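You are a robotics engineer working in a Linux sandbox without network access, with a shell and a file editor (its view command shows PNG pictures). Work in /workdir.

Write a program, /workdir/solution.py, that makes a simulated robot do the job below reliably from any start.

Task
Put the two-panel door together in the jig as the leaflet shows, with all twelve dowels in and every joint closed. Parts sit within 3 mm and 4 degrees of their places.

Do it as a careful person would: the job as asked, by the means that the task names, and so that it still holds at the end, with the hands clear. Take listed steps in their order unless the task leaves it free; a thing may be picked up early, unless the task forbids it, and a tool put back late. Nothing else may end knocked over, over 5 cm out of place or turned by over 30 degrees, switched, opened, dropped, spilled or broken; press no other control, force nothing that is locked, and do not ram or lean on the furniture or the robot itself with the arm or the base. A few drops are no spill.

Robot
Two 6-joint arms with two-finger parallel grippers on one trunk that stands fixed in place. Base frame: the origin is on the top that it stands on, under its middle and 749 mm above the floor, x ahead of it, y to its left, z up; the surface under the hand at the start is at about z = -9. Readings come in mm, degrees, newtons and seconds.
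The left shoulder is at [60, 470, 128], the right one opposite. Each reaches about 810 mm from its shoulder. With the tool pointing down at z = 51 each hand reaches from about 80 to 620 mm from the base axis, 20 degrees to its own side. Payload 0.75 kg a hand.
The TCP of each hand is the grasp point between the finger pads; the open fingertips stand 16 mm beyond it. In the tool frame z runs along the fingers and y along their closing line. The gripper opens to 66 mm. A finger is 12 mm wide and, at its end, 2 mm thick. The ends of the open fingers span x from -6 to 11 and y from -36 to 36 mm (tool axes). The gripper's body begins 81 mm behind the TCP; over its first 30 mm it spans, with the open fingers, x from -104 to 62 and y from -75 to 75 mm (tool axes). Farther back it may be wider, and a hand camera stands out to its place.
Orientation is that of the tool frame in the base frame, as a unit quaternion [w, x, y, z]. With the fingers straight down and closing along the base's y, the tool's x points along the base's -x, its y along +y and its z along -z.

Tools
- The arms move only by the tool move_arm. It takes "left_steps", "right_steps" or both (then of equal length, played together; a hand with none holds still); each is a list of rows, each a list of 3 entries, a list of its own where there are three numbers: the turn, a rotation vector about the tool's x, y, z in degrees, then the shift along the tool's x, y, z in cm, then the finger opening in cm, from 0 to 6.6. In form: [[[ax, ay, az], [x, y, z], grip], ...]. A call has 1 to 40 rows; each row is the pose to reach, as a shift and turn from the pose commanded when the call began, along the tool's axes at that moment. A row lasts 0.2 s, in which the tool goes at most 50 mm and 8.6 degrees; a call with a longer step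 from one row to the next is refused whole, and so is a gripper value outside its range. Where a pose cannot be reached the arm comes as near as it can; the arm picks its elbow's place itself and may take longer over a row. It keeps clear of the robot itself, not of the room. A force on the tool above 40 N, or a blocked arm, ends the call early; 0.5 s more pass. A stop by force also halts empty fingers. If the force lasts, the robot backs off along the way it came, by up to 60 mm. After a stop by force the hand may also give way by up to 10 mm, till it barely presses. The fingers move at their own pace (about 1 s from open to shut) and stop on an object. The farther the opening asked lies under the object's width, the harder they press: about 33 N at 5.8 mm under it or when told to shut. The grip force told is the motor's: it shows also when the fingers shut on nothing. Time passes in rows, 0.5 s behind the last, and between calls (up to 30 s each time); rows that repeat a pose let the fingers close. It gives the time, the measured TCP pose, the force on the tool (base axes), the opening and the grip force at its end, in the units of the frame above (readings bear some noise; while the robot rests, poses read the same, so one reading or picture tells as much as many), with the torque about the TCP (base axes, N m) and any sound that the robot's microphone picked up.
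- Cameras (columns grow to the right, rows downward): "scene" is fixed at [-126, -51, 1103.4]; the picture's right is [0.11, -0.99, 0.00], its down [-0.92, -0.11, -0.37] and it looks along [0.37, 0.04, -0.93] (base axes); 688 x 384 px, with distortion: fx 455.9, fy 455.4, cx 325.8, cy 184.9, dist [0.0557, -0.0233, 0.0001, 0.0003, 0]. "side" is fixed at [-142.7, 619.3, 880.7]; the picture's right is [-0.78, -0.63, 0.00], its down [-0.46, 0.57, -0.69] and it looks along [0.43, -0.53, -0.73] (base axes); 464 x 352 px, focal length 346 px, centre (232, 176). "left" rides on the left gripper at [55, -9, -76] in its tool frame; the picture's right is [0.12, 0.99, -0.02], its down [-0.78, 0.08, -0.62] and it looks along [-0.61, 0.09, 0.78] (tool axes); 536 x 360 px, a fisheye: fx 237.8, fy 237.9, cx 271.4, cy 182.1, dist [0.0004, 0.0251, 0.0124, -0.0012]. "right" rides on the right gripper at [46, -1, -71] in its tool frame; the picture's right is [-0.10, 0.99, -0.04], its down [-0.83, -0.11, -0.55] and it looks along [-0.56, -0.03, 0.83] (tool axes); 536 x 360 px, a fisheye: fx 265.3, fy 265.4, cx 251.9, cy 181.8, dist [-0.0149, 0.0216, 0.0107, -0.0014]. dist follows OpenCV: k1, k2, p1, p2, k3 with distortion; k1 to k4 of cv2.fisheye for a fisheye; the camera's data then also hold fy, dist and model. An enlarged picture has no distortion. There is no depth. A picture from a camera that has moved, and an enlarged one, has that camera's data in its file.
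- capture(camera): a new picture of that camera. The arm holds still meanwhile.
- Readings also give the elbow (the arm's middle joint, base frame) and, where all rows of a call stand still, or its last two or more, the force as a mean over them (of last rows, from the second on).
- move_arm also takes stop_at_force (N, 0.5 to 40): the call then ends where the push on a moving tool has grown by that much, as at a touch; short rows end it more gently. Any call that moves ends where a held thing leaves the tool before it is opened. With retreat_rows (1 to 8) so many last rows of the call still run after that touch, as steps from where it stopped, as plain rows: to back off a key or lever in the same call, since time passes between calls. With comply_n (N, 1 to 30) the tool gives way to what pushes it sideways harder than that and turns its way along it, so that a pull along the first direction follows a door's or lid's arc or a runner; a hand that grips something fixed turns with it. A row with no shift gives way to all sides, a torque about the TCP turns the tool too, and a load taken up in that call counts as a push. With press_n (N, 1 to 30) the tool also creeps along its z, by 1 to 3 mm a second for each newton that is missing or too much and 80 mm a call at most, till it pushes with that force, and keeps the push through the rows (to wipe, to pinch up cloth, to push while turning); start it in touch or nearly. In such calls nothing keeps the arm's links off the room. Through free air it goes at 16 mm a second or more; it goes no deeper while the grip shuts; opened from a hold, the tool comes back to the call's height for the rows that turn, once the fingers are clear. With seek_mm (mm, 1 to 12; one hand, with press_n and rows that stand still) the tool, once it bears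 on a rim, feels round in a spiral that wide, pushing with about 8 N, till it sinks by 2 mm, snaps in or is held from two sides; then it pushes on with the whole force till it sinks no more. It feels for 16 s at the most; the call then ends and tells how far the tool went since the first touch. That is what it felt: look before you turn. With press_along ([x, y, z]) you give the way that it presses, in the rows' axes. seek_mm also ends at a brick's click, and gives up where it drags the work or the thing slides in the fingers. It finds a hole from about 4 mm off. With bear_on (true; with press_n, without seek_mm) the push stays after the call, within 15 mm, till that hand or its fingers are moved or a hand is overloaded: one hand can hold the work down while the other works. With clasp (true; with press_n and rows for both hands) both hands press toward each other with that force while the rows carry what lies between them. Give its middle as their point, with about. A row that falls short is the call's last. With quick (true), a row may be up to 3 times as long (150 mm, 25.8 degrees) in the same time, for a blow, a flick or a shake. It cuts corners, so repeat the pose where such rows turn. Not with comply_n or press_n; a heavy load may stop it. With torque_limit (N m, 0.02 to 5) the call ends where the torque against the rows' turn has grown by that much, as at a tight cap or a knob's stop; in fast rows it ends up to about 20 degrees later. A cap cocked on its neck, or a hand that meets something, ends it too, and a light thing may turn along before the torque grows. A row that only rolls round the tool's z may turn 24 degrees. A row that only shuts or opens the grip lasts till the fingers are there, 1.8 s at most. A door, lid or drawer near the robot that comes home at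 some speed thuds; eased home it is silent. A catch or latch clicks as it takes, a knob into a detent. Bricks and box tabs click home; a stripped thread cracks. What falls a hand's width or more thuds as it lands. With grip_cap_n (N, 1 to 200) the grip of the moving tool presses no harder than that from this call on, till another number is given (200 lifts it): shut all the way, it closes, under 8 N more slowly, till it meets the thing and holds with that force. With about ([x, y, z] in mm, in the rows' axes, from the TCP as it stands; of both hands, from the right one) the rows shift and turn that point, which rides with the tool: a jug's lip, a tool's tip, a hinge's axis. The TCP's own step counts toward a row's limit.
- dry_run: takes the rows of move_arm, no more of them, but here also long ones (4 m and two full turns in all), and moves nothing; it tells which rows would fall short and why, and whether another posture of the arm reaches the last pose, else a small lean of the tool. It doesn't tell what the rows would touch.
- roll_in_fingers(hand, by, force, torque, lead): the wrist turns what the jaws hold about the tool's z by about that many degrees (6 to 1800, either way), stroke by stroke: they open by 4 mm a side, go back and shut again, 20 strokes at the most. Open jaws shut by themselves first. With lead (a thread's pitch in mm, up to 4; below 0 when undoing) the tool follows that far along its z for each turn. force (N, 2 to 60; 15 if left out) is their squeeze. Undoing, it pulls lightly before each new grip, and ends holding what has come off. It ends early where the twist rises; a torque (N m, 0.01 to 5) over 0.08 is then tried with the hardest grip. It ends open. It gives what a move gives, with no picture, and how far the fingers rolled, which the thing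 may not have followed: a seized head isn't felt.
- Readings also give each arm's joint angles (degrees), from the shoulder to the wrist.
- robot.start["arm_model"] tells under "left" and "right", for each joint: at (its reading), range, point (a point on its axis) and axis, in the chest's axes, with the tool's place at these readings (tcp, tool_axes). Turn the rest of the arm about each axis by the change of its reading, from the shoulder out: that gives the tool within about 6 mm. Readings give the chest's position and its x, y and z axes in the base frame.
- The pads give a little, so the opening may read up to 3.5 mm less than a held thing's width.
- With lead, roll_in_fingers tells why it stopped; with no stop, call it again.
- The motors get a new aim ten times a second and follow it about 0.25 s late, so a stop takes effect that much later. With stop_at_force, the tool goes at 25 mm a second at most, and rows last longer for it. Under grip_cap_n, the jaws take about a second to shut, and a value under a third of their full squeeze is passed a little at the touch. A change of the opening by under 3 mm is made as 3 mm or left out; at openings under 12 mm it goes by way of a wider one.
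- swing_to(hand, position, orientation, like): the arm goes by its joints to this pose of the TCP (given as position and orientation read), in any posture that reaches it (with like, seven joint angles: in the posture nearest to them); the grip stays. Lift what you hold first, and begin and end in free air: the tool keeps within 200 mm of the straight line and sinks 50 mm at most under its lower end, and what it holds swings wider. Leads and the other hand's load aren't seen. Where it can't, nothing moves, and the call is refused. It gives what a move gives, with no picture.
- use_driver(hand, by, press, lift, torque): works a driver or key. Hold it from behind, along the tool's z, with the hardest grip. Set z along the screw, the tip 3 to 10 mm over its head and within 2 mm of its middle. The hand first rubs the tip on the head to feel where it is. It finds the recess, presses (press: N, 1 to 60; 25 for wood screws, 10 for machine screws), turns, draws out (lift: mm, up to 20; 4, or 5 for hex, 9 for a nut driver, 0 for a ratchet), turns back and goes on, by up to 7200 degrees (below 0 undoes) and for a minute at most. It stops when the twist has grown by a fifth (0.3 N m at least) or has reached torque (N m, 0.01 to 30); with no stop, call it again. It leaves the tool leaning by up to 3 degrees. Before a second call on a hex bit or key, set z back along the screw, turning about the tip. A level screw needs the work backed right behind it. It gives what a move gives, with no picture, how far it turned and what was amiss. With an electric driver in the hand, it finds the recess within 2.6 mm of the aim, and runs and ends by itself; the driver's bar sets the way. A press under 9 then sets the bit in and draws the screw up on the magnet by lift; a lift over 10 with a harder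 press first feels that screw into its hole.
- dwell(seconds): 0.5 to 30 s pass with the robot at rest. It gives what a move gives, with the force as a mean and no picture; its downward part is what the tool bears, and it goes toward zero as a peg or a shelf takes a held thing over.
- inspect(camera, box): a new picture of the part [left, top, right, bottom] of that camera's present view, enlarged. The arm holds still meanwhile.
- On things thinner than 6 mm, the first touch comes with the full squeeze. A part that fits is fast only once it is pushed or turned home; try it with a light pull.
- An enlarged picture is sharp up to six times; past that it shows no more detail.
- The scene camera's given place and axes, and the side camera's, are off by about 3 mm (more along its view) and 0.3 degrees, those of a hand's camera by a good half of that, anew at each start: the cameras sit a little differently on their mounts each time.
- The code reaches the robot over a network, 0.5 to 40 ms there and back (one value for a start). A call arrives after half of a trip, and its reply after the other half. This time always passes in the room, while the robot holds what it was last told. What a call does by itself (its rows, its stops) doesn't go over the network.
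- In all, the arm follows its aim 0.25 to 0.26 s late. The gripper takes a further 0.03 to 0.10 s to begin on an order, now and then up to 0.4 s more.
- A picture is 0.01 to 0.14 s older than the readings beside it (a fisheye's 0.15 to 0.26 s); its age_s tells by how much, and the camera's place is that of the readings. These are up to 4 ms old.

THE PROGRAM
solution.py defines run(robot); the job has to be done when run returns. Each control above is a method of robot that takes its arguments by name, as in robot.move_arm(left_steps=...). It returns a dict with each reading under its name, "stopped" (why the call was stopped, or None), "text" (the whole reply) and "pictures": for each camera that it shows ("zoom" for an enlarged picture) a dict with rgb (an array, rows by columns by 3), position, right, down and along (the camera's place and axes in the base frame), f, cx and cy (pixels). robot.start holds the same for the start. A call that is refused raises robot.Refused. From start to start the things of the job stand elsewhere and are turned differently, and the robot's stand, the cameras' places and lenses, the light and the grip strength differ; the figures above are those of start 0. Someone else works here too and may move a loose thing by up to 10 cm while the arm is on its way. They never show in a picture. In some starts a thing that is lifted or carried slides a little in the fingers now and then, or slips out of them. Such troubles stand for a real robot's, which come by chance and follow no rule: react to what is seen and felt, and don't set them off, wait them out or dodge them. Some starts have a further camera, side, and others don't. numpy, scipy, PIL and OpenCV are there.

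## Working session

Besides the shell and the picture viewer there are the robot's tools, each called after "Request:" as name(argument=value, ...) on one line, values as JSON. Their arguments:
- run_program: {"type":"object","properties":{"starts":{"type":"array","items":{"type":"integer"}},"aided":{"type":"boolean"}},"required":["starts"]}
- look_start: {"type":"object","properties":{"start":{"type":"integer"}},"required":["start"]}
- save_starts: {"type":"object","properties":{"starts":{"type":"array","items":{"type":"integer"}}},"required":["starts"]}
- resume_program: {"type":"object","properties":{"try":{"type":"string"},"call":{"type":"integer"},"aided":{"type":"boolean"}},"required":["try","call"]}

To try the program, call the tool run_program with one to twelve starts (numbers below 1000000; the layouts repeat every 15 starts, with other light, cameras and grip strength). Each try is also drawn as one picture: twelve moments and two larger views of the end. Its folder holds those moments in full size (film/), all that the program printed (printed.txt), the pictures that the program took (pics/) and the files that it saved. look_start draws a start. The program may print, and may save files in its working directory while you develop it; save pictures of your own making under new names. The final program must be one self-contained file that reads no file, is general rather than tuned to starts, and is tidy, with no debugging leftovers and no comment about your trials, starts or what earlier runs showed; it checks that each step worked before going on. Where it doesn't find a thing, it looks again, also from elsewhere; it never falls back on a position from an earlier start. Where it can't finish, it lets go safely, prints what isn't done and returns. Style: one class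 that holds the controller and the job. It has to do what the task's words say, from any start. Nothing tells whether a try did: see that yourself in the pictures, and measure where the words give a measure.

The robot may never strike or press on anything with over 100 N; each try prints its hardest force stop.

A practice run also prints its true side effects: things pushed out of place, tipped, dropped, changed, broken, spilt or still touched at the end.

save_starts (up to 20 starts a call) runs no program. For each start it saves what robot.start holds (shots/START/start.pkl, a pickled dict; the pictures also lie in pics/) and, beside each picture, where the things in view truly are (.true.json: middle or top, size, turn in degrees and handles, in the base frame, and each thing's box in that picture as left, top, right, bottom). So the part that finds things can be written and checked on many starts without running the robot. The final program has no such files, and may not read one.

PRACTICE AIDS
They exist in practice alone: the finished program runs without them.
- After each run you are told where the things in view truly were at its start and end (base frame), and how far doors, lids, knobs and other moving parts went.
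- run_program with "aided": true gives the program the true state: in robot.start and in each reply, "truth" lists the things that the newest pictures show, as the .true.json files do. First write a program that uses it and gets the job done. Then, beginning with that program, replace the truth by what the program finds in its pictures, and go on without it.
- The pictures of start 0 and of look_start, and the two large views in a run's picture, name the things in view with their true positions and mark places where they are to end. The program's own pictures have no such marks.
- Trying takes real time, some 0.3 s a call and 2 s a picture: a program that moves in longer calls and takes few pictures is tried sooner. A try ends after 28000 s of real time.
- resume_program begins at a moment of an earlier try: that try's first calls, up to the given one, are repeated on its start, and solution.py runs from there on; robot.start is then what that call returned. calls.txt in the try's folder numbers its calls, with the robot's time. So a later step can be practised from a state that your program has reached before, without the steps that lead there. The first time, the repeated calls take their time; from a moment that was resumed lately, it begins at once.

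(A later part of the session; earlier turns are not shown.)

```bash
cd /workdir && cat src/h_work.py
```

```text
    # ------------------------------------------------------------ fine moves

    @staticmethod
    def joints(arm, tool):
        q = joints_for(arm, tool, 7 * DEG)
        if q is None:
            raise RuntimeError(f"the {arm.name} hand cannot reach its aim")
        return q

    def glide(self, arm, tool, step=12):
        """Moves the tool along a straight line, as far as the arm reaches."""
        twist = twist_between(arm.tool.T, tool)
        shares = np.linspace(0, 1, int(np.linalg.norm(twist[:3]) / 10) + 2)[1:]
        path = [arm.q] + [joints_for(arm, twisted(arm.tool.T, twist * share), 7 * DEG) for share in shares]
        path = list(itertools.takewhile(lambda q: q is not None, path))
        if len(path) <= len(shares) / 2 + 0.5:
            raise RuntimeError(f"the {arm.name} hand cannot reach its aim")
        self.follow(arm, path, lambda q: step)

    def approach(self, arm, tool, step=12):
        self.glide(arm, tool, step)
        self.learn(arm, self.joints(arm, tool))

    def nudge(self, arm, tool, tolerance):
        """Corrects the resting arm till its pads are within the tolerance of their aim."""
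        goal, extra = self.joints(arm, tool), np.zeros(6)
        for attempt in range(8):
            if np.linalg.norm((apply(arm.tool.T, PAD) - apply(tool, PAD)) * [1, 1, 0.6]) < tolerance * (1 + 0.15 * attempt):
                return
            extra = np.clip(extra + 0.3 * (goal - arm.q), -0.5 * DEG, 0.5 * DEG)
            self.play(arm, self.aims(arm, [goal]) + extra)

    def stir(self, arm, tool, heights, radius=0.0, push=0.0, wring=(0, 0, 0)):
        """Takes the tool through these heights over a pose while it circles, or turns to and fro once by wring.

        Gives how far from that pose the held part, or else the fingertips, end up.
        """
        point = arm.held.T[:3, 3] if arm.held else FINGERTIP
        centre, rows = apply(tool, point), []
        for row, height in enumerate(heights, 1):
            moved = shift(*rz(1.1 * row) @ EX * radius * (row < len(heights)) + centre + height * EZ)
            swing = np.multiply(wring, np.sin(2 * np.pi * row / len(heights)))
            poses = [moved @ pose(turn(swing * share)) @ shift(*-centre) @ tool for share in (1, 0.6, 0.3, 0)]
            rows.append(self.joints(arm, next((p for p in poses if joints_for(arm, p, 4 * DEG) is not None), poses[-1])))
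        arm.overloaded = self.play(arm, self.aims(arm, rows, -push * EZ))
        self.note("stir", arm, apply(arm.tool.T, point) - centre, push)
        return apply(arm.tool.T, point) - centre

    def rehearse(self, arm, tool, height):
        """Comes down to a little over a pose, as it will come down on it, to learn how the arm strays."""
        now = (apply(arm.tool.T, PAD) - apply(tool, PAD))[2]
        self.stir(arm, tool, np.r_[np.linspace(now, height + 2.5, 4)[1:], np.linspace(height + 2, height, 6)], 0.5)
        self.learn(arm, self.joints(arm, shift(z=height) @ tool))

    def strokes(self, arm, tool, most, enough, wring=(0, 0, 0), way=-1):
        """Moves the tool down (or up) to a pose with as much force as it takes; yields after each stroke.

        It also ends where the tool has come to a stand close to that pose.
        """
        lefts, force, steer = [(tool[2, 3] - arm.tool.T[2, 3]) * way], 2.0, np.zeros(3)
        while lefts[-1] > enough and force <= most:
            heights = way * (min(lefts[-1] + 1, 3.5) * np.r_[0.5, np.ones(11 if np.any(wring) else 1)] - lefts[-1])
            offset = self.stir(arm, shift(*steer) @ tool, heights, 0, -way * force, wring) + steer
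            lefts.append(-way * offset[2])
            at_stop = len(lefts) > 5 and lefts[-3] - lefts[-1] < 0.25 and lefts[-1] < min(lefts[2] - 1, 3.2)
            if arm.overloaded or at_stop or abs(arm.force[2]) > 34 or np.hypot(*offset[:2]) > 5:
                return
            force += min(1.5 + force / 4, 4.5, (38 - abs(arm.force[2])) / 2.5) * (lefts[-2] - lefts[-1] < 1.5)
            steer = np.clip(steer - 0.5 * offset * [1, 1, 0], -6, 6)
            yield

    def drive(self, arm, tool, most, enough=0.5, **manner):
        """Makes strokes till they end. Gives the way that is left."""
        list(self.strokes(arm, tool, most, enough, **manner))
        return abs(tool[2, 3] - arm.tool.T[2, 3])

    @staticmethod
    def wring(arm):
        """The twist, with a little rocking, that frees a pinched dowel in a tight hole."""
        axes = arm.tool.T[:3, :3]
        return (axes[2, 2] ** 2 * 18 * EZ + 1.5 * np.cross(EZ, axes[:, 1])) * DEG

    def set_grip(self, arm, gap):
        if gap != arm.grip:
            arm.grip = gap
            self.play(arm, [arm.aim] * 2)

    # ------------------------------------------------------------ measuring

    def around(self, middle, half):
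        return middle + (np.array(list(itertools.product((-1, 1), repeat=3))) * half) @ self.jig.T[:3, :3].T

    def measure(self, views, free, reaches, only=None, seek=0.0):
        """Fits parts to the views, and with them the door's lean and the small errors that the arms have just here."""
        tools = [view.chain[0] for view in views] + [arm.tool for arm in self.arms if arm.held]
        free = list({id(tool): (tool, spread(0.7, 0.12), tool.T) for tool in tools}.values()) + list(free)
        if self.steps[0].done:
            free.append((self.door, spread([0.6, 0.2, 0.2], [0.5, 0.03, 0.06]), self.upright))
        for view in views if seek else []:
            slips = twist_grid(spread([seek, seek, 0], 0), 0.5, 1) @ carried(view.chain[1].T).T
            search([self.staged(view)], view.chain[0], slips, 3, only)
        fit([self.staged(view) for view in views], free, reaches, only)
        for arm in self.arms:
            arm.base = arm.tool.T @ inv(links(arm, arm.q).tool) @ arm.base

    def settle(self, views, part, doubt, twists, others=(), guesses=()):
        """Fits the scene and then a part, each from several beginnings. Tells if the part was found so."""
        rest = [other for other in self.parts if other is not part]
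        nodes = [view.chain[0] for view in views] + [arm.tool for arm in self.arms] + [self.door, part]
        nodes += [entry[0] for entry in others]
        views = [self.staged(view) for view in views]
        before, start, results = [link.T for link in nodes], part.T, []
        for lean, seek in ((1.2, 1.5), (0, 4), (1.2, 0)):
            restore(nodes, before)
            search(views, self.door, twist_grid(spread(0, [lean * self.steps[0].done, 0, 0]), 1, 0.06 * DEG), 6, rest)
            self.measure(views, others, (6, 4, 2) if lean and seek else (10, 8, 4, 2), rest, seek)
            trials = []
            for guess, candidates in [(start, twists[:1]), (start, twists)] + [(guess, twists) for guess in guesses]:
                part.T = guess
                search(views, part, candidates, 4, [part])
                fit(views, [(part, doubt)], (12, 6, 3), [part])
                trials.append((agreement(views, part) - 0.04 * (len(candidates) > 1), part.T))
            part.T = max(trials, key=lambda trial: trial[0])[1]
            self.measure(views, [(part, doubt)] + list(others), (4, 2))
            merit = (agreement(views, part) + 2 * np.mean([agreement([view], credit=0.5) for view in views])) / 3
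            results.append((merit, [link.T for link in nodes], [arm.base for arm in self.arms]))
            if merit > 0.93:
                break
        _, frames, (self.left.base, self.right.base) = max(results, key=lambda result: result[0])
        restore(nodes, frames)
        self.note("settled", views, part, start, results)
        found = agreement(views, part) > 0.62
        part.T = part.T if found else start
        return found

    def settle_in_hand(self, views, part, others=()):
        """Fits a held part, which may have slid between the pads or pivoted about them."""
        to_part = carried(inv(part.T) @ shift(*PAD))
        step, angle = (0.5, 1.5 * DEG) if part.kind == "dowel" else (1.0, 0.4 * DEG)
        twists = twist_grid(spread([9 * step, 0, 9 * step], [0, 12, 0]), step, angle)
        swung = [pose(ry(swing * DEG), PAD) @ shift(*-PAD) @ part.T for swing in range(-88, 89, 22) if self.setbacks]
        if not self.settle(views, part, to_part * spread([2, 0.4, 2], [1, 3, 1]), twists @ to_part.T, others, swung):
            raise RuntimeError(f"the {part.kind} has shifted in the fingers")

    def own_view(self, arm, part):
        if part.kind == "dowel":
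            return self.look(arm, self.around(self.where(part)[:3, 3] - 8 * EZ, [20, 20, 28]), 110)
        return self.look_ahead(arm)

    def watch(self, arm, points, before, lengthwise, slant=22, extra=()):
        """Looks at points with a free hand at about this slant, across the earlier lines of sight and a direction."""
        middle, ways = points.mean(axis=0), []
        sights = [unit(chained(view.chain)[:3, 3] - middle) for view in before]
        for bearing, rise in itertools.product(range(0, 360, 15), (slant - 10, slant + 3, slant + 18)):
            way = rz(bearing * DEG) @ ry(-rise * DEG) @ EX
            alike = max([0.0] + [abs(way @ sight) for sight in sights])
            ways.append((way, ((rise - slant) / 30) ** 2 + 3 * alike ** 4 + 1.5 * (way @ lengthwise) ** 8))
        nearest = 1.25 * np.linalg.norm(points - middle, axis=1).max()
        q = self.viewpoint(arm, points, ways, [far for far in (150, 220, 300, 400) if far > min(nearest, 350)], extra)
        if q is None:
            return []
        self.set_grip(arm, WIDE_OPEN)
        try:
            self.travel(arm, q)
        except RuntimeError as trouble:
            print(f"One look is left out: {trouble}.")
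            return []
        return [self.look(arm, points, 90)]

    # ------------------------------------------------------------ taking and passing parts

    def close_on(self, arm, part, grasp):
        """Shuts the fingers that stand round a part and counts it as held."""
        frame = self.where(part)
        self.nudge(arm, frame @ grasp.T, 0.8 if part.kind == "dowel" else 1.2)
        self.set_grip(arm, 0.0)
        if not self.is_gripping(arm, grasp):
            raise RuntimeError(f"the {part.kind} is not in the fingers")
        self.adopt(arm, part, self.where(part))
        arm.grasp = grasp

    def adopt(self, arm, part, frame):
        """Counts a part as held; the pads have centred and squared it."""
        in_hand = inv(arm.tool.T) @ frame
        across = in_hand[1, :3] * [1, 1, 0] if part.kind == "dowel" else np.round(in_hand[1, :3])
        in_hand = pose(turn(np.cross(in_hand[:3, :3] @ unit(across), EY))) @ in_hand
        in_hand[1, 3] = 0
        if part.holder:
            part.holder.held = None
        part.T, part.holder, arm.held = in_hand, arm, part

    def take(self, arm, part, grasp):
        """Comes down on a part, with a last look at it, and shuts the fingers."""
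        self.set_grip(arm, opened(grasp.width))
        self.make_way(arm, self.joints(arm, self.where(part) @ grasp.T), 40)
        self.travel(arm, self.joints(arm, shift(z=grasp.rise) @ self.where(part) @ grasp.T))
        twists = twist_grid(resting_spread(part.T, 5, 0, 0, 0), 0.5, 1)
        self.vouch(part, self.settle([self.own_view(arm, part)], part, resting_spread(part.T, 2, 0.7, 1.5, 1), twists))
        self.approach(arm, shift(z=grasp.rise - 20) @ self.where(part) @ grasp.T)
        self.glide(arm, self.where(part) @ grasp.T, 6)
        self.close_on(arm, part, grasp)

    def pick(self, arm, part, grasp):
        self.take(arm, part, grasp)
        start = arm.tool.T
        if part.kind == "dowel":
            self.glide(arm, shift(z=8) @ start, 4)
            if arm.tool.T[2, 3] < start[2, 3] + 4 and self.drive(arm, shift(z=16) @ start, 20, 1, wring=self.wring(arm), way=1) > 5:
                raise RuntimeError("the dowel does not come out")
        self.glide(arm, shift(z=STANDOFF) @ start, 8)

    def withdraw(self, arm, part):
        """Opens the fingers and draws them off a part, back or up as there is room."""
        self.set_grip(arm, opened(arm.grasp.width))
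        boxes, start = self.obstacles(arm, skip=[part]), arm.tool.T
        up, back = EZ * arm.grasp.rise, -start[:3, 2] * arm.grasp.back
        ways = [back] if part.holder else [back, up + 0.3 * back] if part.seat and part.kind != "dowel" else [0.7 * up]

        def room(way):
            path = [joints_for(arm, shift(*way * share) @ start, 7 * DEG) for share in (0.5, 1)]
            return min(-99 if q is None else min(clearance(arm, q, arm.gap, boxes), 5) for q in path)

        self.glide(arm, shift(*max(ways, key=room)) @ start, 9)

    def install(self, part, seat):
        """Counts a loose part as standing in a seat. A rail takes the dowels in its top along."""
        part.seat, seat.part = seat, part
        if seat.kind in ("rail", "twin") and self.is_covered(seat):
            seat.sway.T = inv(self.door.T) @ part.T @ inv(seat.T)
        part.T = inv(self.door.T @ seat.sway.T) @ part.T

    def let_go(self, arm, seat=None):
        """Leaves the held part where it is, without strain in the arm."""
        part = arm.held
        self.play(arm, self.aims(arm, [arm.q]))
        part.T, part.holder, arm.held = self.where(part), None, None
        if seat:
            self.install(part, seat)
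        self.withdraw(arm, part)

    def set_aside(self, part):
        """Lays a stile down so far from the jig that a hand can take it even when the door stands."""
        lying = inv(self.jig.T) @ part.T
        flat = max((rx(np.pi / 2) @ twin[:3, :3] for twin in HALF_TURNS), key=lambda axes: np.sum(axes * lying[:3, :3]))
        goal = self.jig.T @ pose(flat, (np.clip(lying[0, 3], -50, 50), np.copysign(ASIDE, lying[1, 3]), 9 * self.scale))
        hold = self.hold_for(part, goal)
        self.take(hold.arm, part, hold.grasp)
        self.glide(hold.arm, shift(z=8) @ hold.arm.tool.T, 5)
        self.glide(hold.arm, shift(z=8) @ goal @ inv(part.T), 6)
        self.drive(hold.arm, goal @ inv(part.T), 2)
        self.let_go(hold.arm)
        part.home = goal

    def hand_over(self, part, take, frame):
        giver, taker = part.holder, self.other(part.holder)
        part.passes += 1
        self.park(taker)
        self.travel(giver, self.joints(giver, frame @ inv(part.T)))
        self.set_grip(taker, opened(take.width))
        self.travel(taker, self.joints(taker, self.where(part) @ take.T @ shift(z=-take.back)))
        self.settle_in_hand([self.own_view(arm, part) for arm in self.arms], part)
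        self.approach(taker, self.where(part) @ take.T @ shift(z=14 - take.back))
        self.glide(taker, self.where(part) @ take.T, 8)
        self.close_on(taker, part, take)
        self.withdraw(giver, part)

    # ------------------------------------------------------------ fitting parts

    def mates(self, seat):
        """The filled seats that a seat's part will touch, but for the bottom stile."""
        return [other for other in self.steps[1:] if other.part and other is not seat
                and (np.abs(other.T - seat.T)[:3, 3] < (HALVES[seat.kind] + HALVES[other.kind]) * self.scale + 1).all()]

    def is_covered(self, seat):
        """Whether later parts have been set on a seat's part."""
        return any(other.part and other.number > seat.number for other in (self.mates(seat) if seat.number else self.steps))

    def foot_of(self, seat):
        """Turns a twist about a seat's joint with the bottom stile into one of its sway."""
        return carried(shift(seat.T[0, 3], 0, 2 * STILE[2] * self.scale))

    def play_round(self, seat):
        """How far the placed parts round a seat may lean and shift in their joints, for a fit."""
        near = {id(other): other for mate in self.mates(seat) for other in [mate] + self.mates(mate) if other is not seat}
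        free = []
        for other in near.values():
            if other.kind == "dowel":
                free.append((other.part, spread([0.15, 0.15, 1], [1.5, 1.5, 0]), other.T))
            else:
                play = self.foot_of(other) * spread([1.2 if other.kind == "panel" else 0.25, 0.25, 0.3], 0.6)
                free.append((other.sway, play, np.eye(4) if other.done else other.sway.T))
        return free

    def mouth(self, seat, height):
        """A seat's pose for a part that is still this high: it follows the tops of its mates as they lean."""
        level = seat.T[2, 3] - HALVES[seat.kind][2] * self.scale + seat.depth
        mates = [mate for mate in self.mates(seat) if mate.kind == "dowel" or seat.kind != "stile"]
        if not mates:
            return seat.T
        spots = np.array([((seat if seat.kind == "dowel" else mate).T[0, 3], 0, level) for mate in mates])
        moves = np.array([apply(mate.sway.T @ mate.part.T @ inv(mate.T), spot) for mate, spot in zip(mates, spots)]) - spots
        moves *= np.clip(height / seat.depth, 0, 1) if seat.T[2, 3] < 150 else 1
        levers = spots[:, 0] - seat.T[0, 3]
        yaw = levers @ moves[:, 1] / (levers @ levers + 100)
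        return pose(rz(yaw) @ seat.T[:3, :3], seat.T[:3, 3] + moves.mean(axis=0))

    def over(self, seat, part, height):
        """The tool's pose when it holds its part at this height over a seat."""
        return shift(z=height) @ self.door.T @ self.mouth(seat, height) @ inv(part.T)

    def joint_views(self, seat, arm, height, extra=()):
        """Pictures, from two sides, of the foot of a part at this height over its seat and of what it goes onto."""
        half = HALVES[seat.kind] * self.scale
        foot = seat.T[:3, 3] + EZ * (height - half[2])
        spots = [self.around(apply(self.door.T, foot), [half[0] + 15, 10, 25])] * 2
        if seat.kind == "stile":
            places = (0.9, -0.9) if seat is self.steps[0] else (0.9, 0.9, 0, -0.9, -0.9)
            spots = [self.around(apply(self.door.T, foot + EX * x * half[0]), [40, 10, 30]) for x in places]
            spots.sort(key=lambda spot: abs(spot[0, 1] - np.copysign(500, self.other(arm).tool.T[1, 3])))
        views = [self.own_view(arm, seat.part or arm.held)]
        for spot in spots:
            views += self.watch(self.other(arm), spot, views[-1:], self.jig.T[:3, 0], extra=extra)
        return views

    def feet(self, part, seat):
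        """The two ends of the edge of a part that goes in first, in the part's frame."""
        return np.array([(-1, 0, -seat.T[2, 2]), (1, 0, -seat.T[2, 2])]) * HALVES[part.kind] * self.scale

    def is_started(self, part, seat):
        """Whether a part stands over a seat and has both feet below the rim."""
        feet, frame = self.feet(part, seat), inv(self.door.T) @ self.where(part)
        errors = apply(frame, feet) - apply(seat.T, feet)
        self.note("feet", errors[:, 2] - seat.depth)
        square = (frame * seat.T)[:3, 2 * (part.kind == "dowel"):3].sum(axis=0).min() > 0.93
        return square and errors[:, 2].max() < seat.depth - 1.4 and np.hypot(*errors.mean(axis=0)[:2]) < 5

    def feel_in(self, part, seat, radius):
        """Feels for the way in with a held part. Gives how deep the hand has sunk.

        The top stile pivots in the fingers, so its middle has to sink deeper before both ends are in.
        """
        arm, rim, enough = part.holder, self.over(seat, part, seat.depth), 7.7 if seat is self.steps[-1] else 3.5
        self.approach(arm, shift(z=7) @ rim, 4)
        self.rehearse(arm, rim, 4)
        height = self.stir(arm, rim, np.r_[3, 2, np.linspace(1.3, -2.5, 12), -3.5, -4.5], radius)[2]
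        for push in (1, 1) if part.kind == "panel" else (1, 3, 6):
            if -enough < height < 0.4 - 0.25 * push:
                height = self.stir(arm, rim, np.full(7, max(-enough - 1.5, height - 5)), 1.0, push)[2]
        return -height

    def put(self, part, seat):
        """Lines a held part up over its seat, starts it into its joint and pushes it in."""
        arm = part.holder
        part.T = part.T @ inv(self.set_down(arm, self.grasp_of(part), seat, self.obstacles(arm, alone=True))[1])
        self.travel(arm, self.joints(arm, self.over(seat, part, seat.depth + HOVER)))
        path = arm_bodies(arm, self.joints(arm, self.over(seat, part, 0)), arm.gap)
        for attempt in range(8):
            views = self.joint_views(seat, arm, seat.depth + 6, path)
            self.settle_in_hand(views, part, self.play_round(seat))
            self.check_mates(views, seat)
            if self.is_started(part, seat):
                return self.push_in(part, seat)
            depth = self.feel_in(part, seat, 0.5 + 0.15 * attempt)
            if depth < 1:
                depth = self.feel_in(part, seat, 0.9 + 0.15 * attempt)
            if depth < 1:
                self.glide(arm, self.over(seat, part, seat.depth + 5), 5)
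            elif depth > 3.5 and part.kind == "dowel":
                return self.push_in(part, seat)
        raise RuntimeError(f"the {part.kind} does not go in")

    def check_mates(self, views, seat):
        for mate in self.mates(seat):
            self.note("mate", agreement(views, mate.part, 4))
            self.vouch(mate.part, agreement(views, mate.part, 4) > 0.5)

    def push_in(self, part, seat):
        """Pushes a started part as far as the fingers can and lets go."""
        arm, home = part.holder, self.over(seat, part, 0)
        if part.kind == "panel":
            self.glide(arm, self.over(seat, part, 8), 6)
        if part.kind == "dowel":
            lowest = (apply(home, FINGERTIP) - apply(self.door.T, seat.T[:3, 3]))[2] - 5.5 * abs(home[2, 0])
            short = max(3.5 + seat.depth - DOWEL[2] * self.scale - lowest, 1.0)
            self.drive(arm, shift(z=short - 1) @ home, 13, 1.0, wring=self.wring(arm))
        else:
            self.drive(arm, home, 10, 1.0)
        self.let_go(arm, seat)

    def tamping_pose(self, arms, point, part):
        """The arm and tool pose that best set the shut fingertips on a point of a part from above."""
        options = []
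        for arm in arms:
            boxes = self.obstacles(arm, skip=[part], alone=True)
            for tilt in np.array([0, 10, -10, 20, -20, 30, -30, 40, -40]) * DEG:
                tip = FINGERTIP - EX * 4.5 * np.sign(tilt)
                tools = [pose(rz(yaw) @ DOWN @ ry(tilt), point) @ shift(*-tip) for yaw in np.arange(12) * np.pi / 6]
                cost, index = self.cheapest(arm, tools, 0, 25, boxes)
                cost += 2 * abs(tilt) + np.linalg.norm(arm.tool.T[:3, 3] - point) / 1500
                options.append(Rec(cost=cost, arm=arm, tool=tools[index], tip=tip))
        if all(option.cost == np.inf for option in options):
            raise RuntimeError(f"no hand can press on the {part.kind}")
        return min(options, key=lambda option: option.cost)

    def crowns(self, seat):
        """The spots on a placed part's top on which to press, in the part's frame."""
        places = (0.75, -0.75) if seat.kind == "stile" else (0,)
        return np.array([(x, 0, seat.T[2, 2]) for x in places]) * HALVES[seat.kind] * self.scale

    def tamp(self, seat, most, enough):
        """Presses a placed part down with shut fingers; a stile takes a hand at each end."""
        spots = self.crowns(seat)
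        points, goals = apply(self.where(seat.part), spots), apply(self.upright @ seat.T, spots)
        choices = [self.arms] if len(spots) == 1 else [[arm] for arm in self.arms]
        presses = [self.tamping_pose(arms, point, seat.part) for arms, point in zip(choices, points)]
        for press in presses:
            self.set_grip(press.arm, 0.0)
            self.make_way(press.arm, self.joints(press.arm, press.tool), 30)
            self.travel(press.arm, self.joints(press.arm, shift(z=20) @ press.tool))
            self.measure([self.own_view(press.arm, seat.part)], [], (10, 8, 4, 2), seek=3)
        for press in presses:
            for height in (7, 4):
                self.rehearse(press.arm, press.tool, height)
            self.stir(press.arm, press.tool, [3, 2, 1, 0, -1, -2])
        list(itertools.zip_longest(*[self.strokes(press.arm, shift(*goal - point - EZ) @ press.tool, most, enough)
                                     for press, point, goal in zip(presses, points, goals)]))
        seat.pressed = True
        for share in (0.3, 0.0)[-len(presses):]:
            for press in presses:
                self.play(press.arm, self.aims(press.arm, [press.arm.q], -most * share * EZ))
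        for press in presses:
            self.glide(press.arm, shift(z=25) @ press.arm.tool.T)

    def standing(self, seat):
        """Looks at a placed part from two sides. Gives how high its top stands over its place, and how far aside."""
        part = seat.part
        arm = min(self.arms, key=lambda arm: np.linalg.norm(arm.tool.T[:3, 3] - self.where(part)[:3, 3]))
        views = self.joint_views(seat, arm, seat.depth + 6)
        to_part = carried(inv(seat.T) @ shift(*seat.T[:3, 3] - 12 * EZ))
        guesses = [shift(z=height) @ seat.T for height in np.arange(0, min(seat.depth, 20), 4)]
        if part.kind == "dowel":
            twists, doubt = twist_grid(spread([0, 0, 2], [12, 12, 0]), 0.5, 1.5 * DEG), spread([0.5, 0.5, 2], [3, 3, 0])
        else:
            twists, doubt = twist_grid(spread([1.4, 2.8, 2.1], [0, 2.4, 0]), 0.7, 0.2 * DEG), spread([1, 1, 2], 1)
        self.vouch(part, self.settle(views, part, doubt, twists @ to_part.T, self.play_round(seat), guesses))
        in_door, in_jig = (apply(frame, self.crowns(seat)) - apply(seat.T, self.crowns(seat)) for frame in
                           (part.T if part.kind == "dowel" else seat.sway.T @ part.T, inv(self.upright) @ self.where(part)))
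        self.note("standing", np.c_[in_jig[:, :2], in_door[:, 2]])
        self.check_mates(views, seat)
        return in_door[:, 2].max(), np.abs(in_jig[:, :2]).max()

    def straighten(self, seat):
        """Takes a part that stands askew and brings it upright. What is joined to it may come along."""
        part, goal = seat.part, shift(z=max(seat.height, 0)) @ self.upright @ seat.T
        hold = self.hold_for(part, goal)
        self.take(hold.arm, part, hold.grasp)
        self.glide(hold.arm, goal @ inv(part.T), 3)
        self.nudge(hold.arm, goal @ inv(part.T), 0.8)
        self.let_go(hold.arm, seat)
        self.review()

    def press_home(self, seat):
        """Looks how far a placed part is in and, if need be, presses it on."""
        before, (seat.height, aside) = seat.height, self.standing(seat)
        if seat.kind == "dowel" and seat.depth - seat.height < (10 if before - seat.height > 1.5 else 5.5):
            hold = self.hold_for(seat.part, shift(z=5) @ self.door.T @ seat.T)
            self.take(hold.arm, seat.part, hold.grasp)
            self.push_in(seat.part, seat)
        elif (seat.kind in ("rail", "twin") and aside > 4.5) or (seat is self.steps[-1] and seat.pressed and aside > 2.3):
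            self.straighten(seat)
        elif seat.height > (3 if self.is_covered(seat) else 1.7 if seat.kind == "dowel" else 0.8):
            self.tamp(seat, 34, 0.8)
        elif seat is self.steps[-1] and not seat.pressed:
            self.tamp(seat, 19, -3)
        else:
            seat.done = True

    def off_jig(self, part):
        return abs(apply(inv(self.jig.T), part.T[:3, 3])[1])

    def advance(self, seat):
        """Makes the next move toward filling a seat. A part that has strayed is used first, as it may be in the way."""
        if seat.part:
            return self.press_home(seat)
        held = [arm.held for arm in self.arms if arm.held]
        stiles = sorted(self.loose("stile"), key=self.off_jig)
        for part in held or sorted(stiles if seat.kind == "stile" else self.loose(seat.kind), key=lambda part: not part.strayed):
            plan = self.plan(part, seat)
            cramped = [stile for stile in stiles if stile is not part and self.off_jig(stile) < ASIDE - 8]
            if plan and held:
                return self.hand_over(part, plan.take, plan.frame) if plan.take else self.put(part, seat)
            if plan and cramped and seat.kind in ("stile", "twin") and not part.strayed:
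                return self.set_aside(cramped[0])
            if plan:
                return self.pick(plan.start.arm, part, plan.start.grasp)
            if part.kind == "stile" and not held:
                return self.set_aside(part)
        raise RuntimeError(f"no grasp gets the {seat.kind} to its place")
```

```bash
cd /workdir && cat src/g_plan.py src/e_grasps.py
```

```text
    # ------------------------------------------------------------ choosing grasps

    def grasps(self, arm, kind):
        half = HALVES[kind] * self.scale
        boxes, out = boxed([(plain_shape(half), np.eye(4))]), []
        for grasp in grasp_fan(kind, half, self.scale):
            hand = hand_of(arm, grasp.width)
            if distances(apply(grasp.T, hand.points[hand.pads > 0]), boxes).min() > 9:
                out.append(grasp)
        return out

    def cheapest(self, arm, tools, gap, rise, boxes, least=1.0):
        """Of these tool poses, the cost and index of the one that is best come down to from rise above.

        After setbacks the costs are blurred, so that other ways get their turn.
        """
        options = []
        for index, tool in enumerate(tools):
            ends = [joints_for(arm, shift(z=height) @ tool, 4 * DEG * (least < 1)) for height in (0, rise)]
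            if ends[0] is not None and ends[1] is not None and reach_of(*ends) < 100 + 3 * rise:
                blur = self.rng.uniform(0, min(self.setbacks, 3) / 2)
                options.append((3 * max(strain(q) for q in ends) + 0.02 * (ends[0][3:] ** 2).sum() + blur, index, ends))
        best = (np.inf, 0)
        for cost, index, (low, high) in sorted(options, key=lambda option: option[0]):
            room = np.inf
            for share in (0, 0.3, 1):
                if room > least and cost < best[0]:
                    room = min(room, clearance(arm, low + (high - low) * share, gap, boxes))
            if least < room < np.inf:
                best = min(best, (cost + 2 / max(room, 1) + max(1 - room, 0) / 2, index))
        return best

    def set_down(self, arm, grasp, seat, boxes):
        """The cost of setting a part into its seat with this grasp, and the symmetry to use."""
        short = 3.0 * (seat.kind == "dowel")
        tools = [shift(z=short) @ self.door.T @ seat.T @ twin @ grasp.T for twin in SYMMETRIES[seat.kind]]
        cost, index = self.cheapest(arm, tools, opened(grasp.width), seat.depth + HOVER - short, boxes, grasp.least)
        if seat.kind == "dowel":
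            cost = 1.5 * cost + 4 * (1 + tools[index][2, 2])
        elif cost < np.inf:
            away = joints_for(arm, tools[index] @ shift(z=-grasp.back))
            cost += 8 * (away is None or clearance(arm, away, opened(grasp.width), boxes) < 22 + 3 * grasp.least)
        return cost + 2 * grasp.cost, SYMMETRIES[seat.kind][index]

    @staticmethod
    def grasp_of(part):
        """The grasp in which a part is held. It has to do with less room than one that can still be chosen."""
        return changed(part.holder.grasp, T=inv(part.T), cost=0, least=-3.0 * (part.kind == "dowel"))

    def meeting(self, part, holds):
        """The cost and pose of the best place to pass a part between two (arm, grasp) holds."""
        holds = sorted(holds, key=lambda hold: hold[0].name)
        options = []
        for frame in meeting_poses(*[grasp.T for _, grasp in holds]):
            angles = [joints_for(arm, frame @ grasp.T @ shift(z=-back)) for arm, grasp in holds for back in (0, grasp.back)]
            if all(q is not None for q in angles) and max(reach_of(*angles[:2]), reach_of(*angles[2:])) < 260:
                wrists = sum(0.02 * (q[3:] ** 2).sum() for q in angles[::2])
                pivoting = sum((np.cross(grasp.T[:3, 3] + 10 * grasp.T[:3, 2], frame[2, :3]) @ grasp.T[:3, 1]
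                                * WEIGHTS[part.kind] / 60) ** 2 for _, grasp in holds)
                options.append((sum(strain(q) for q in angles) / 2 + wrists + pivoting + frame[2, 3] / 1000, frame, angles))
        boxes = self.obstacles(holds[0][0], skip=[part], alone=True, wary=True)
        for cost, frame, angles in sorted(options, key=lambda option: option[0])[:30]:
            if all(clearance(arm, near, opened(grasp.width), boxes, self.load_points(part, inv(grasp.T))) > 22
                   and clearance(arm, back, opened(grasp.width), boxes) > 18
                   for (arm, grasp), near, back in zip(holds, angles[::2], angles[1::2])):
                return cost, frame
        return np.inf, None

    def relays(self, part, starts, goals):
        """Ways to pass a part from a start hold to a goal hold of the other arm, the cheap ones first."""
        pairs = [(start.cost + goal.cost, start, goal) for start in starts for goal in goals if start.arm is not goal.arm]
        for cost, start, goal in sorted(pairs, key=lambda pair: pair[0])[:3000]:
            takes = [changed(goal.grasp, T=twin @ goal.grasp.T) for twin in SYMMETRIES[part.kind]]
            takes = [take for take in takes if take.T[:3, 2] @ start.grasp.T[:3, 2] < 0.6]
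            for take in sorted(takes, key=lambda take: take.T[:3, 2] @ start.grasp.T[:3, 2]
                               + 0.3 * abs(take.T[:3, 1] @ start.grasp.T[:3, 1]))[:4]:
                room = hands_apart(start.arm, start.grasp, goal.arm, take)
                if room > (2 if part.kind == "dowel" else 10):
                    effort, frame = self.meeting(part, [(start.arm, start.grasp), (goal.arm, take)])
                    if frame is not None:
                        yield Rec(cost=cost + effort + 2 + 5 / (room + 5), start=start, take=take, frame=frame)

    def holds(self, part):
        """The ways to hold a part that can be had at once: the present one, or all that take it where it lies."""
        if part.holder:
            return [Rec(arm=part.holder, grasp=self.grasp_of(part), cost=0)]
        # A fallen dowel is taken from straight above, and the fingertips may come to rest on what it lies on.
        found, fallen = [], part.kind == "dowel" and abs(self.where(part)[2, 2]) < 0.7
        for arm in self.arms:
            boxes = self.obstacles(arm, skip=[part], alone=True)
            for grasp in self.grasps(arm, part.kind):
                tools = [self.where(part) @ twin @ grasp.T for twin in SYMMETRIES[part.kind]]
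                tools = [tool for tool in tools if tool[2, 2] < (-0.94 if fallen else -0.4)]
                raised = [shift(z=5 * fallen) @ tool for tool in tools]
                cost, index = self.cheapest(arm, raised, opened(grasp.width), grasp.rise, boxes, grasp.least)
                if cost < np.inf:
                    hold = changed(grasp, T=inv(self.where(part)) @ tools[index], least=1.0)
                    found.append(Rec(arm=arm, grasp=hold, cost=cost + grasp.cost))
        return found

    def hold_for(self, part, goal):
        """The best hold with which one hand moves a part from where it is to a pose close by."""
        holds = self.holds(part)
        for hold in holds:
            boxes = self.obstacles(hold.arm, skip=[part], alone=True)
            hold.cost += self.cheapest(hold.arm, [goal @ hold.grasp.T], opened(hold.grasp.width), STANDOFF, boxes)[0]
        if all(hold.cost == np.inf for hold in holds):
            raise RuntimeError(f"no hand can get at the {part.kind}")
        return min(holds, key=lambda hold: hold.cost)

    def plan(self, part, seat):
        """The next move that brings a part nearer to its seat: a hold to start from and, maybe, a hand-over; or None."""
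        starts, goals, spares, plans = [hold for hold in self.holds(part) if hold.grasp.cost < LIFTABLE], [], [], []
        for arm in self.arms:
            boxes = self.obstacles(arm, skip=[part], alone=True)
            plans += [Rec(cost=start.cost + self.set_down(arm, start.grasp, seat, boxes)[0], start=start, take=None)
                      for start in starts if start.arm is arm]
            for grasp in self.grasps(arm, part.kind):
                if grasp.cost < LIFTABLE:
                    spares.append(Rec(arm=arm, grasp=grasp, cost=grasp.cost + 10))
                    goals.append(Rec(arm=arm, grasp=grasp, cost=self.set_down(arm, grasp, seat, boxes)[0]))
        goals = [goal for goal in goals if goal.cost < np.inf]
        plans = [plan for plan in plans if plan.cost < np.inf]
        if not plans or min(plan.cost for plan in plans) > 3 + 4 * part.passes:
            plans += itertools.islice(self.relays(part, starts, goals), 6)
        if not plans and goals:
            plans += itertools.islice(self.relays(part, starts, spares), 6)
        return min(plans, key=lambda plan: plan.cost, default=None)

    def seats(self):
        """The leaflet's steps. A seat has a pose in the door, a depth and a sway, which a rail shares with its top dowels."""
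        outer, rail, pin = np.mean(HOLES[1:]), 2 * STILE[2] + RAIL[2], DOWEL[2]
        holes = (HOLES[0], -HOLES[0], HOLES[2], HOLES[1], -HOLES[1], -HOLES[2])
        steps = [("stile", 0, STILE[2], JIG_TOP - JIG_FLOOR, None)]
        steps += [("dowel", x, rail - RAIL[2], pin, None) for x in holes]
        steps += [("twin", 0, rail, pin, None), ("rail", -outer, rail, pin, None), ("rail", outer, rail, pin, rz(np.pi))]
        steps += [("panel", x, rail - RAIL[2] - GROOVE_DEPTH + PANEL[2], 2 * RAIL[2] + GROOVE_DEPTH, None)
                  for x in (outer / 2, -outer / 2)]
        steps += [("dowel", x, rail + RAIL[2] + pin - RAIL_HOLE, RAIL_HOLE, None) for x in holes]
        steps += [("stile", 0, 2 * rail - STILE[2], 2 * pin - RAIL_HOLE, rx(np.pi))]
        seats = [Rec(kind=kind, T=pose(rotation, np.array([x, 0, z]) * self.scale), depth=depth * self.scale,
                     number=number, sway=node(np.eye(4)), part=None, height=np.inf, moves=0, pressed=False, done=False)
                 for number, (kind, x, z, depth, rotation) in enumerate(steps)]
        for seat in seats[12:18]:
            seat.sway = min(seats[7:10], key=lambda under: abs(under.T - seat.T)[0, 3]).sway
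        return seats
# ---------------------------------------------------------------- ways to hold the parts

HALF_TURNS = [pose(turn(axis * np.pi)) for axis in (0 * EX, EX, EY, EZ)]
SYMMETRIES = dict(stile=HALF_TURNS[::3], rail=HALF_TURNS[:2], twin=HALF_TURNS, panel=HALF_TURNS,
                  dowel=[flip @ pose(rz(k * np.pi / 6)) for flip in HALF_TURNS[:2] for k in range(12)])

# Closing axis, axis of the face that the fingers come over, places along it, most tilt, depth, cost.
# A grasp that costs LIFTABLE or more only serves to shift a part on the table.
LIFTABLE = 5.0
STANDOFF = 45.0
RAIL_FANS = [(0, 1, (0, 30, 55, 75), 60, 11.3, 0.3), (0, 1, (0, 40), 30, 8.5, 1.5), (1, 2, (0,), 60, 26, 0.0),
             (1, 2, (0,), 30, 45, 0.0), (1, 0, (0, 40), 15, 24, 0.3)]
FANS = dict(stile=[(2, 1, (0, 30, 60, 90), 30, 11.3, 0.3), (2, 1, (0, 45, 130, 180), 45, 9, 1.0),
                   (2, 1, (0, 50, 125), 30, 4.5, LIFTABLE), (1, 2, (0, 30, 60), 30, 25, 0.0)],
            rail=RAIL_FANS, twin=RAIL_FANS,
            panel=[(1, 2, (0, 25), 60, depth, 0.0) for depth in (26, 42, 58)] + [(1, 0, (0, 40), 30, 45, 0.3)],
            dowel=[(1, 2, (0,), 45, 13.5, 0.0), (1, 0, (10,), 30, 6.5, 1.0)])


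def grasp_fan(kind, half, k):
    """Poses of the tool in a part's frame, one of each set that the part's symmetry makes alike.

    Each comes with the least room that it needs, and with how far the hand must rise or go back to be clear.
    """
    found = {}
    for closing, facing, places, most, depth, cost in FANS[kind]:
        along = np.eye(3)[3 - closing - facing]
        for flip, side, way, place, tilt in itertools.product(*[(1, -1)] * 3, places, np.arange(-most, most + 1, 15) * DEG):
            across, outward = np.eye(3)[closing] * flip, np.eye(3)[facing] * side
            axes = np.c_[np.cross(outward, across), across, -outward] @ ry(tilt)
            tip = outward * (half[facing] - depth * k + 5.5 * abs(np.sin(tilt))) + along * way * place * k
            pad = tip + along * (along @ axes[:, 2]) * 4
            tool = pose(axes, pad - axes @ FINGERTIP)
            key = min(tuple(((twin @ tool).ravel() + 0.00123).round(1)) for twin in SYMMETRIES[kind])
            price = cost + 0.7 * tilt ** 2 + pad @ pad * (WEIGHTS[kind] / 60) ** 2
            found.setdefault(key, Rec(T=tool, width=2 * half[closing], cost=price, least=1.0 if cost < LIFTABLE else -2.5,
                                      rise=max(depth + 22, STANDOFF), back=max((depth + 20) / np.cos(tilt), STANDOFF)))
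    return list(found.values())


def opened(width):
    """How far the fingers stand open before and after they hold something this wide."""
    return min(width * 1.1 + 11, WIDE_OPEN)


def hands_apart(arm, grasp, partner, other_grasp):
    """The room between two hands that hold the same part, also as either of them draws back."""
    hands = [(hand_of(a, opened(g.width)), g.T) for a, g in ((arm, grasp), (partner, other_grasp))]
    least = np.inf
    for (hand, frame), obstacle in (hands, hands[::-1]):
        boxes = boxed([obstacle])
        for back in (0, 30):
            least = min(least, (distances(apply(frame @ shift(z=-back), hand.points), boxes) - 2 * hand.pads).min())
            if least < 0:
                return least
    return least


def meeting_poses(left_tool, right_tool):
    """Poses of a part between the arms at which each wrist is on its own side; the tools are in the part's frame."""
    wrists = [apply(tool, -HAND * EZ) for tool in (left_tool, right_tool)]
    middle = (left_tool[:3, 3] + right_tool[:3, 3]) / 2
    across = unit(wrists[0] - wrists[1])
    ahead = unit(np.cross(across, wrists[0] - middle + 5 * left_tool[:3, 0]))
    back = inv(pose(np.c_[ahead, across, np.cross(ahead, across)], middle))
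    return [pose(ry(swing), (x, 0, z)) @ back for swing in np.arange(12) * np.pi / 6
            for x in (230, 300) for z in (220, 300, 380, 450)]
```

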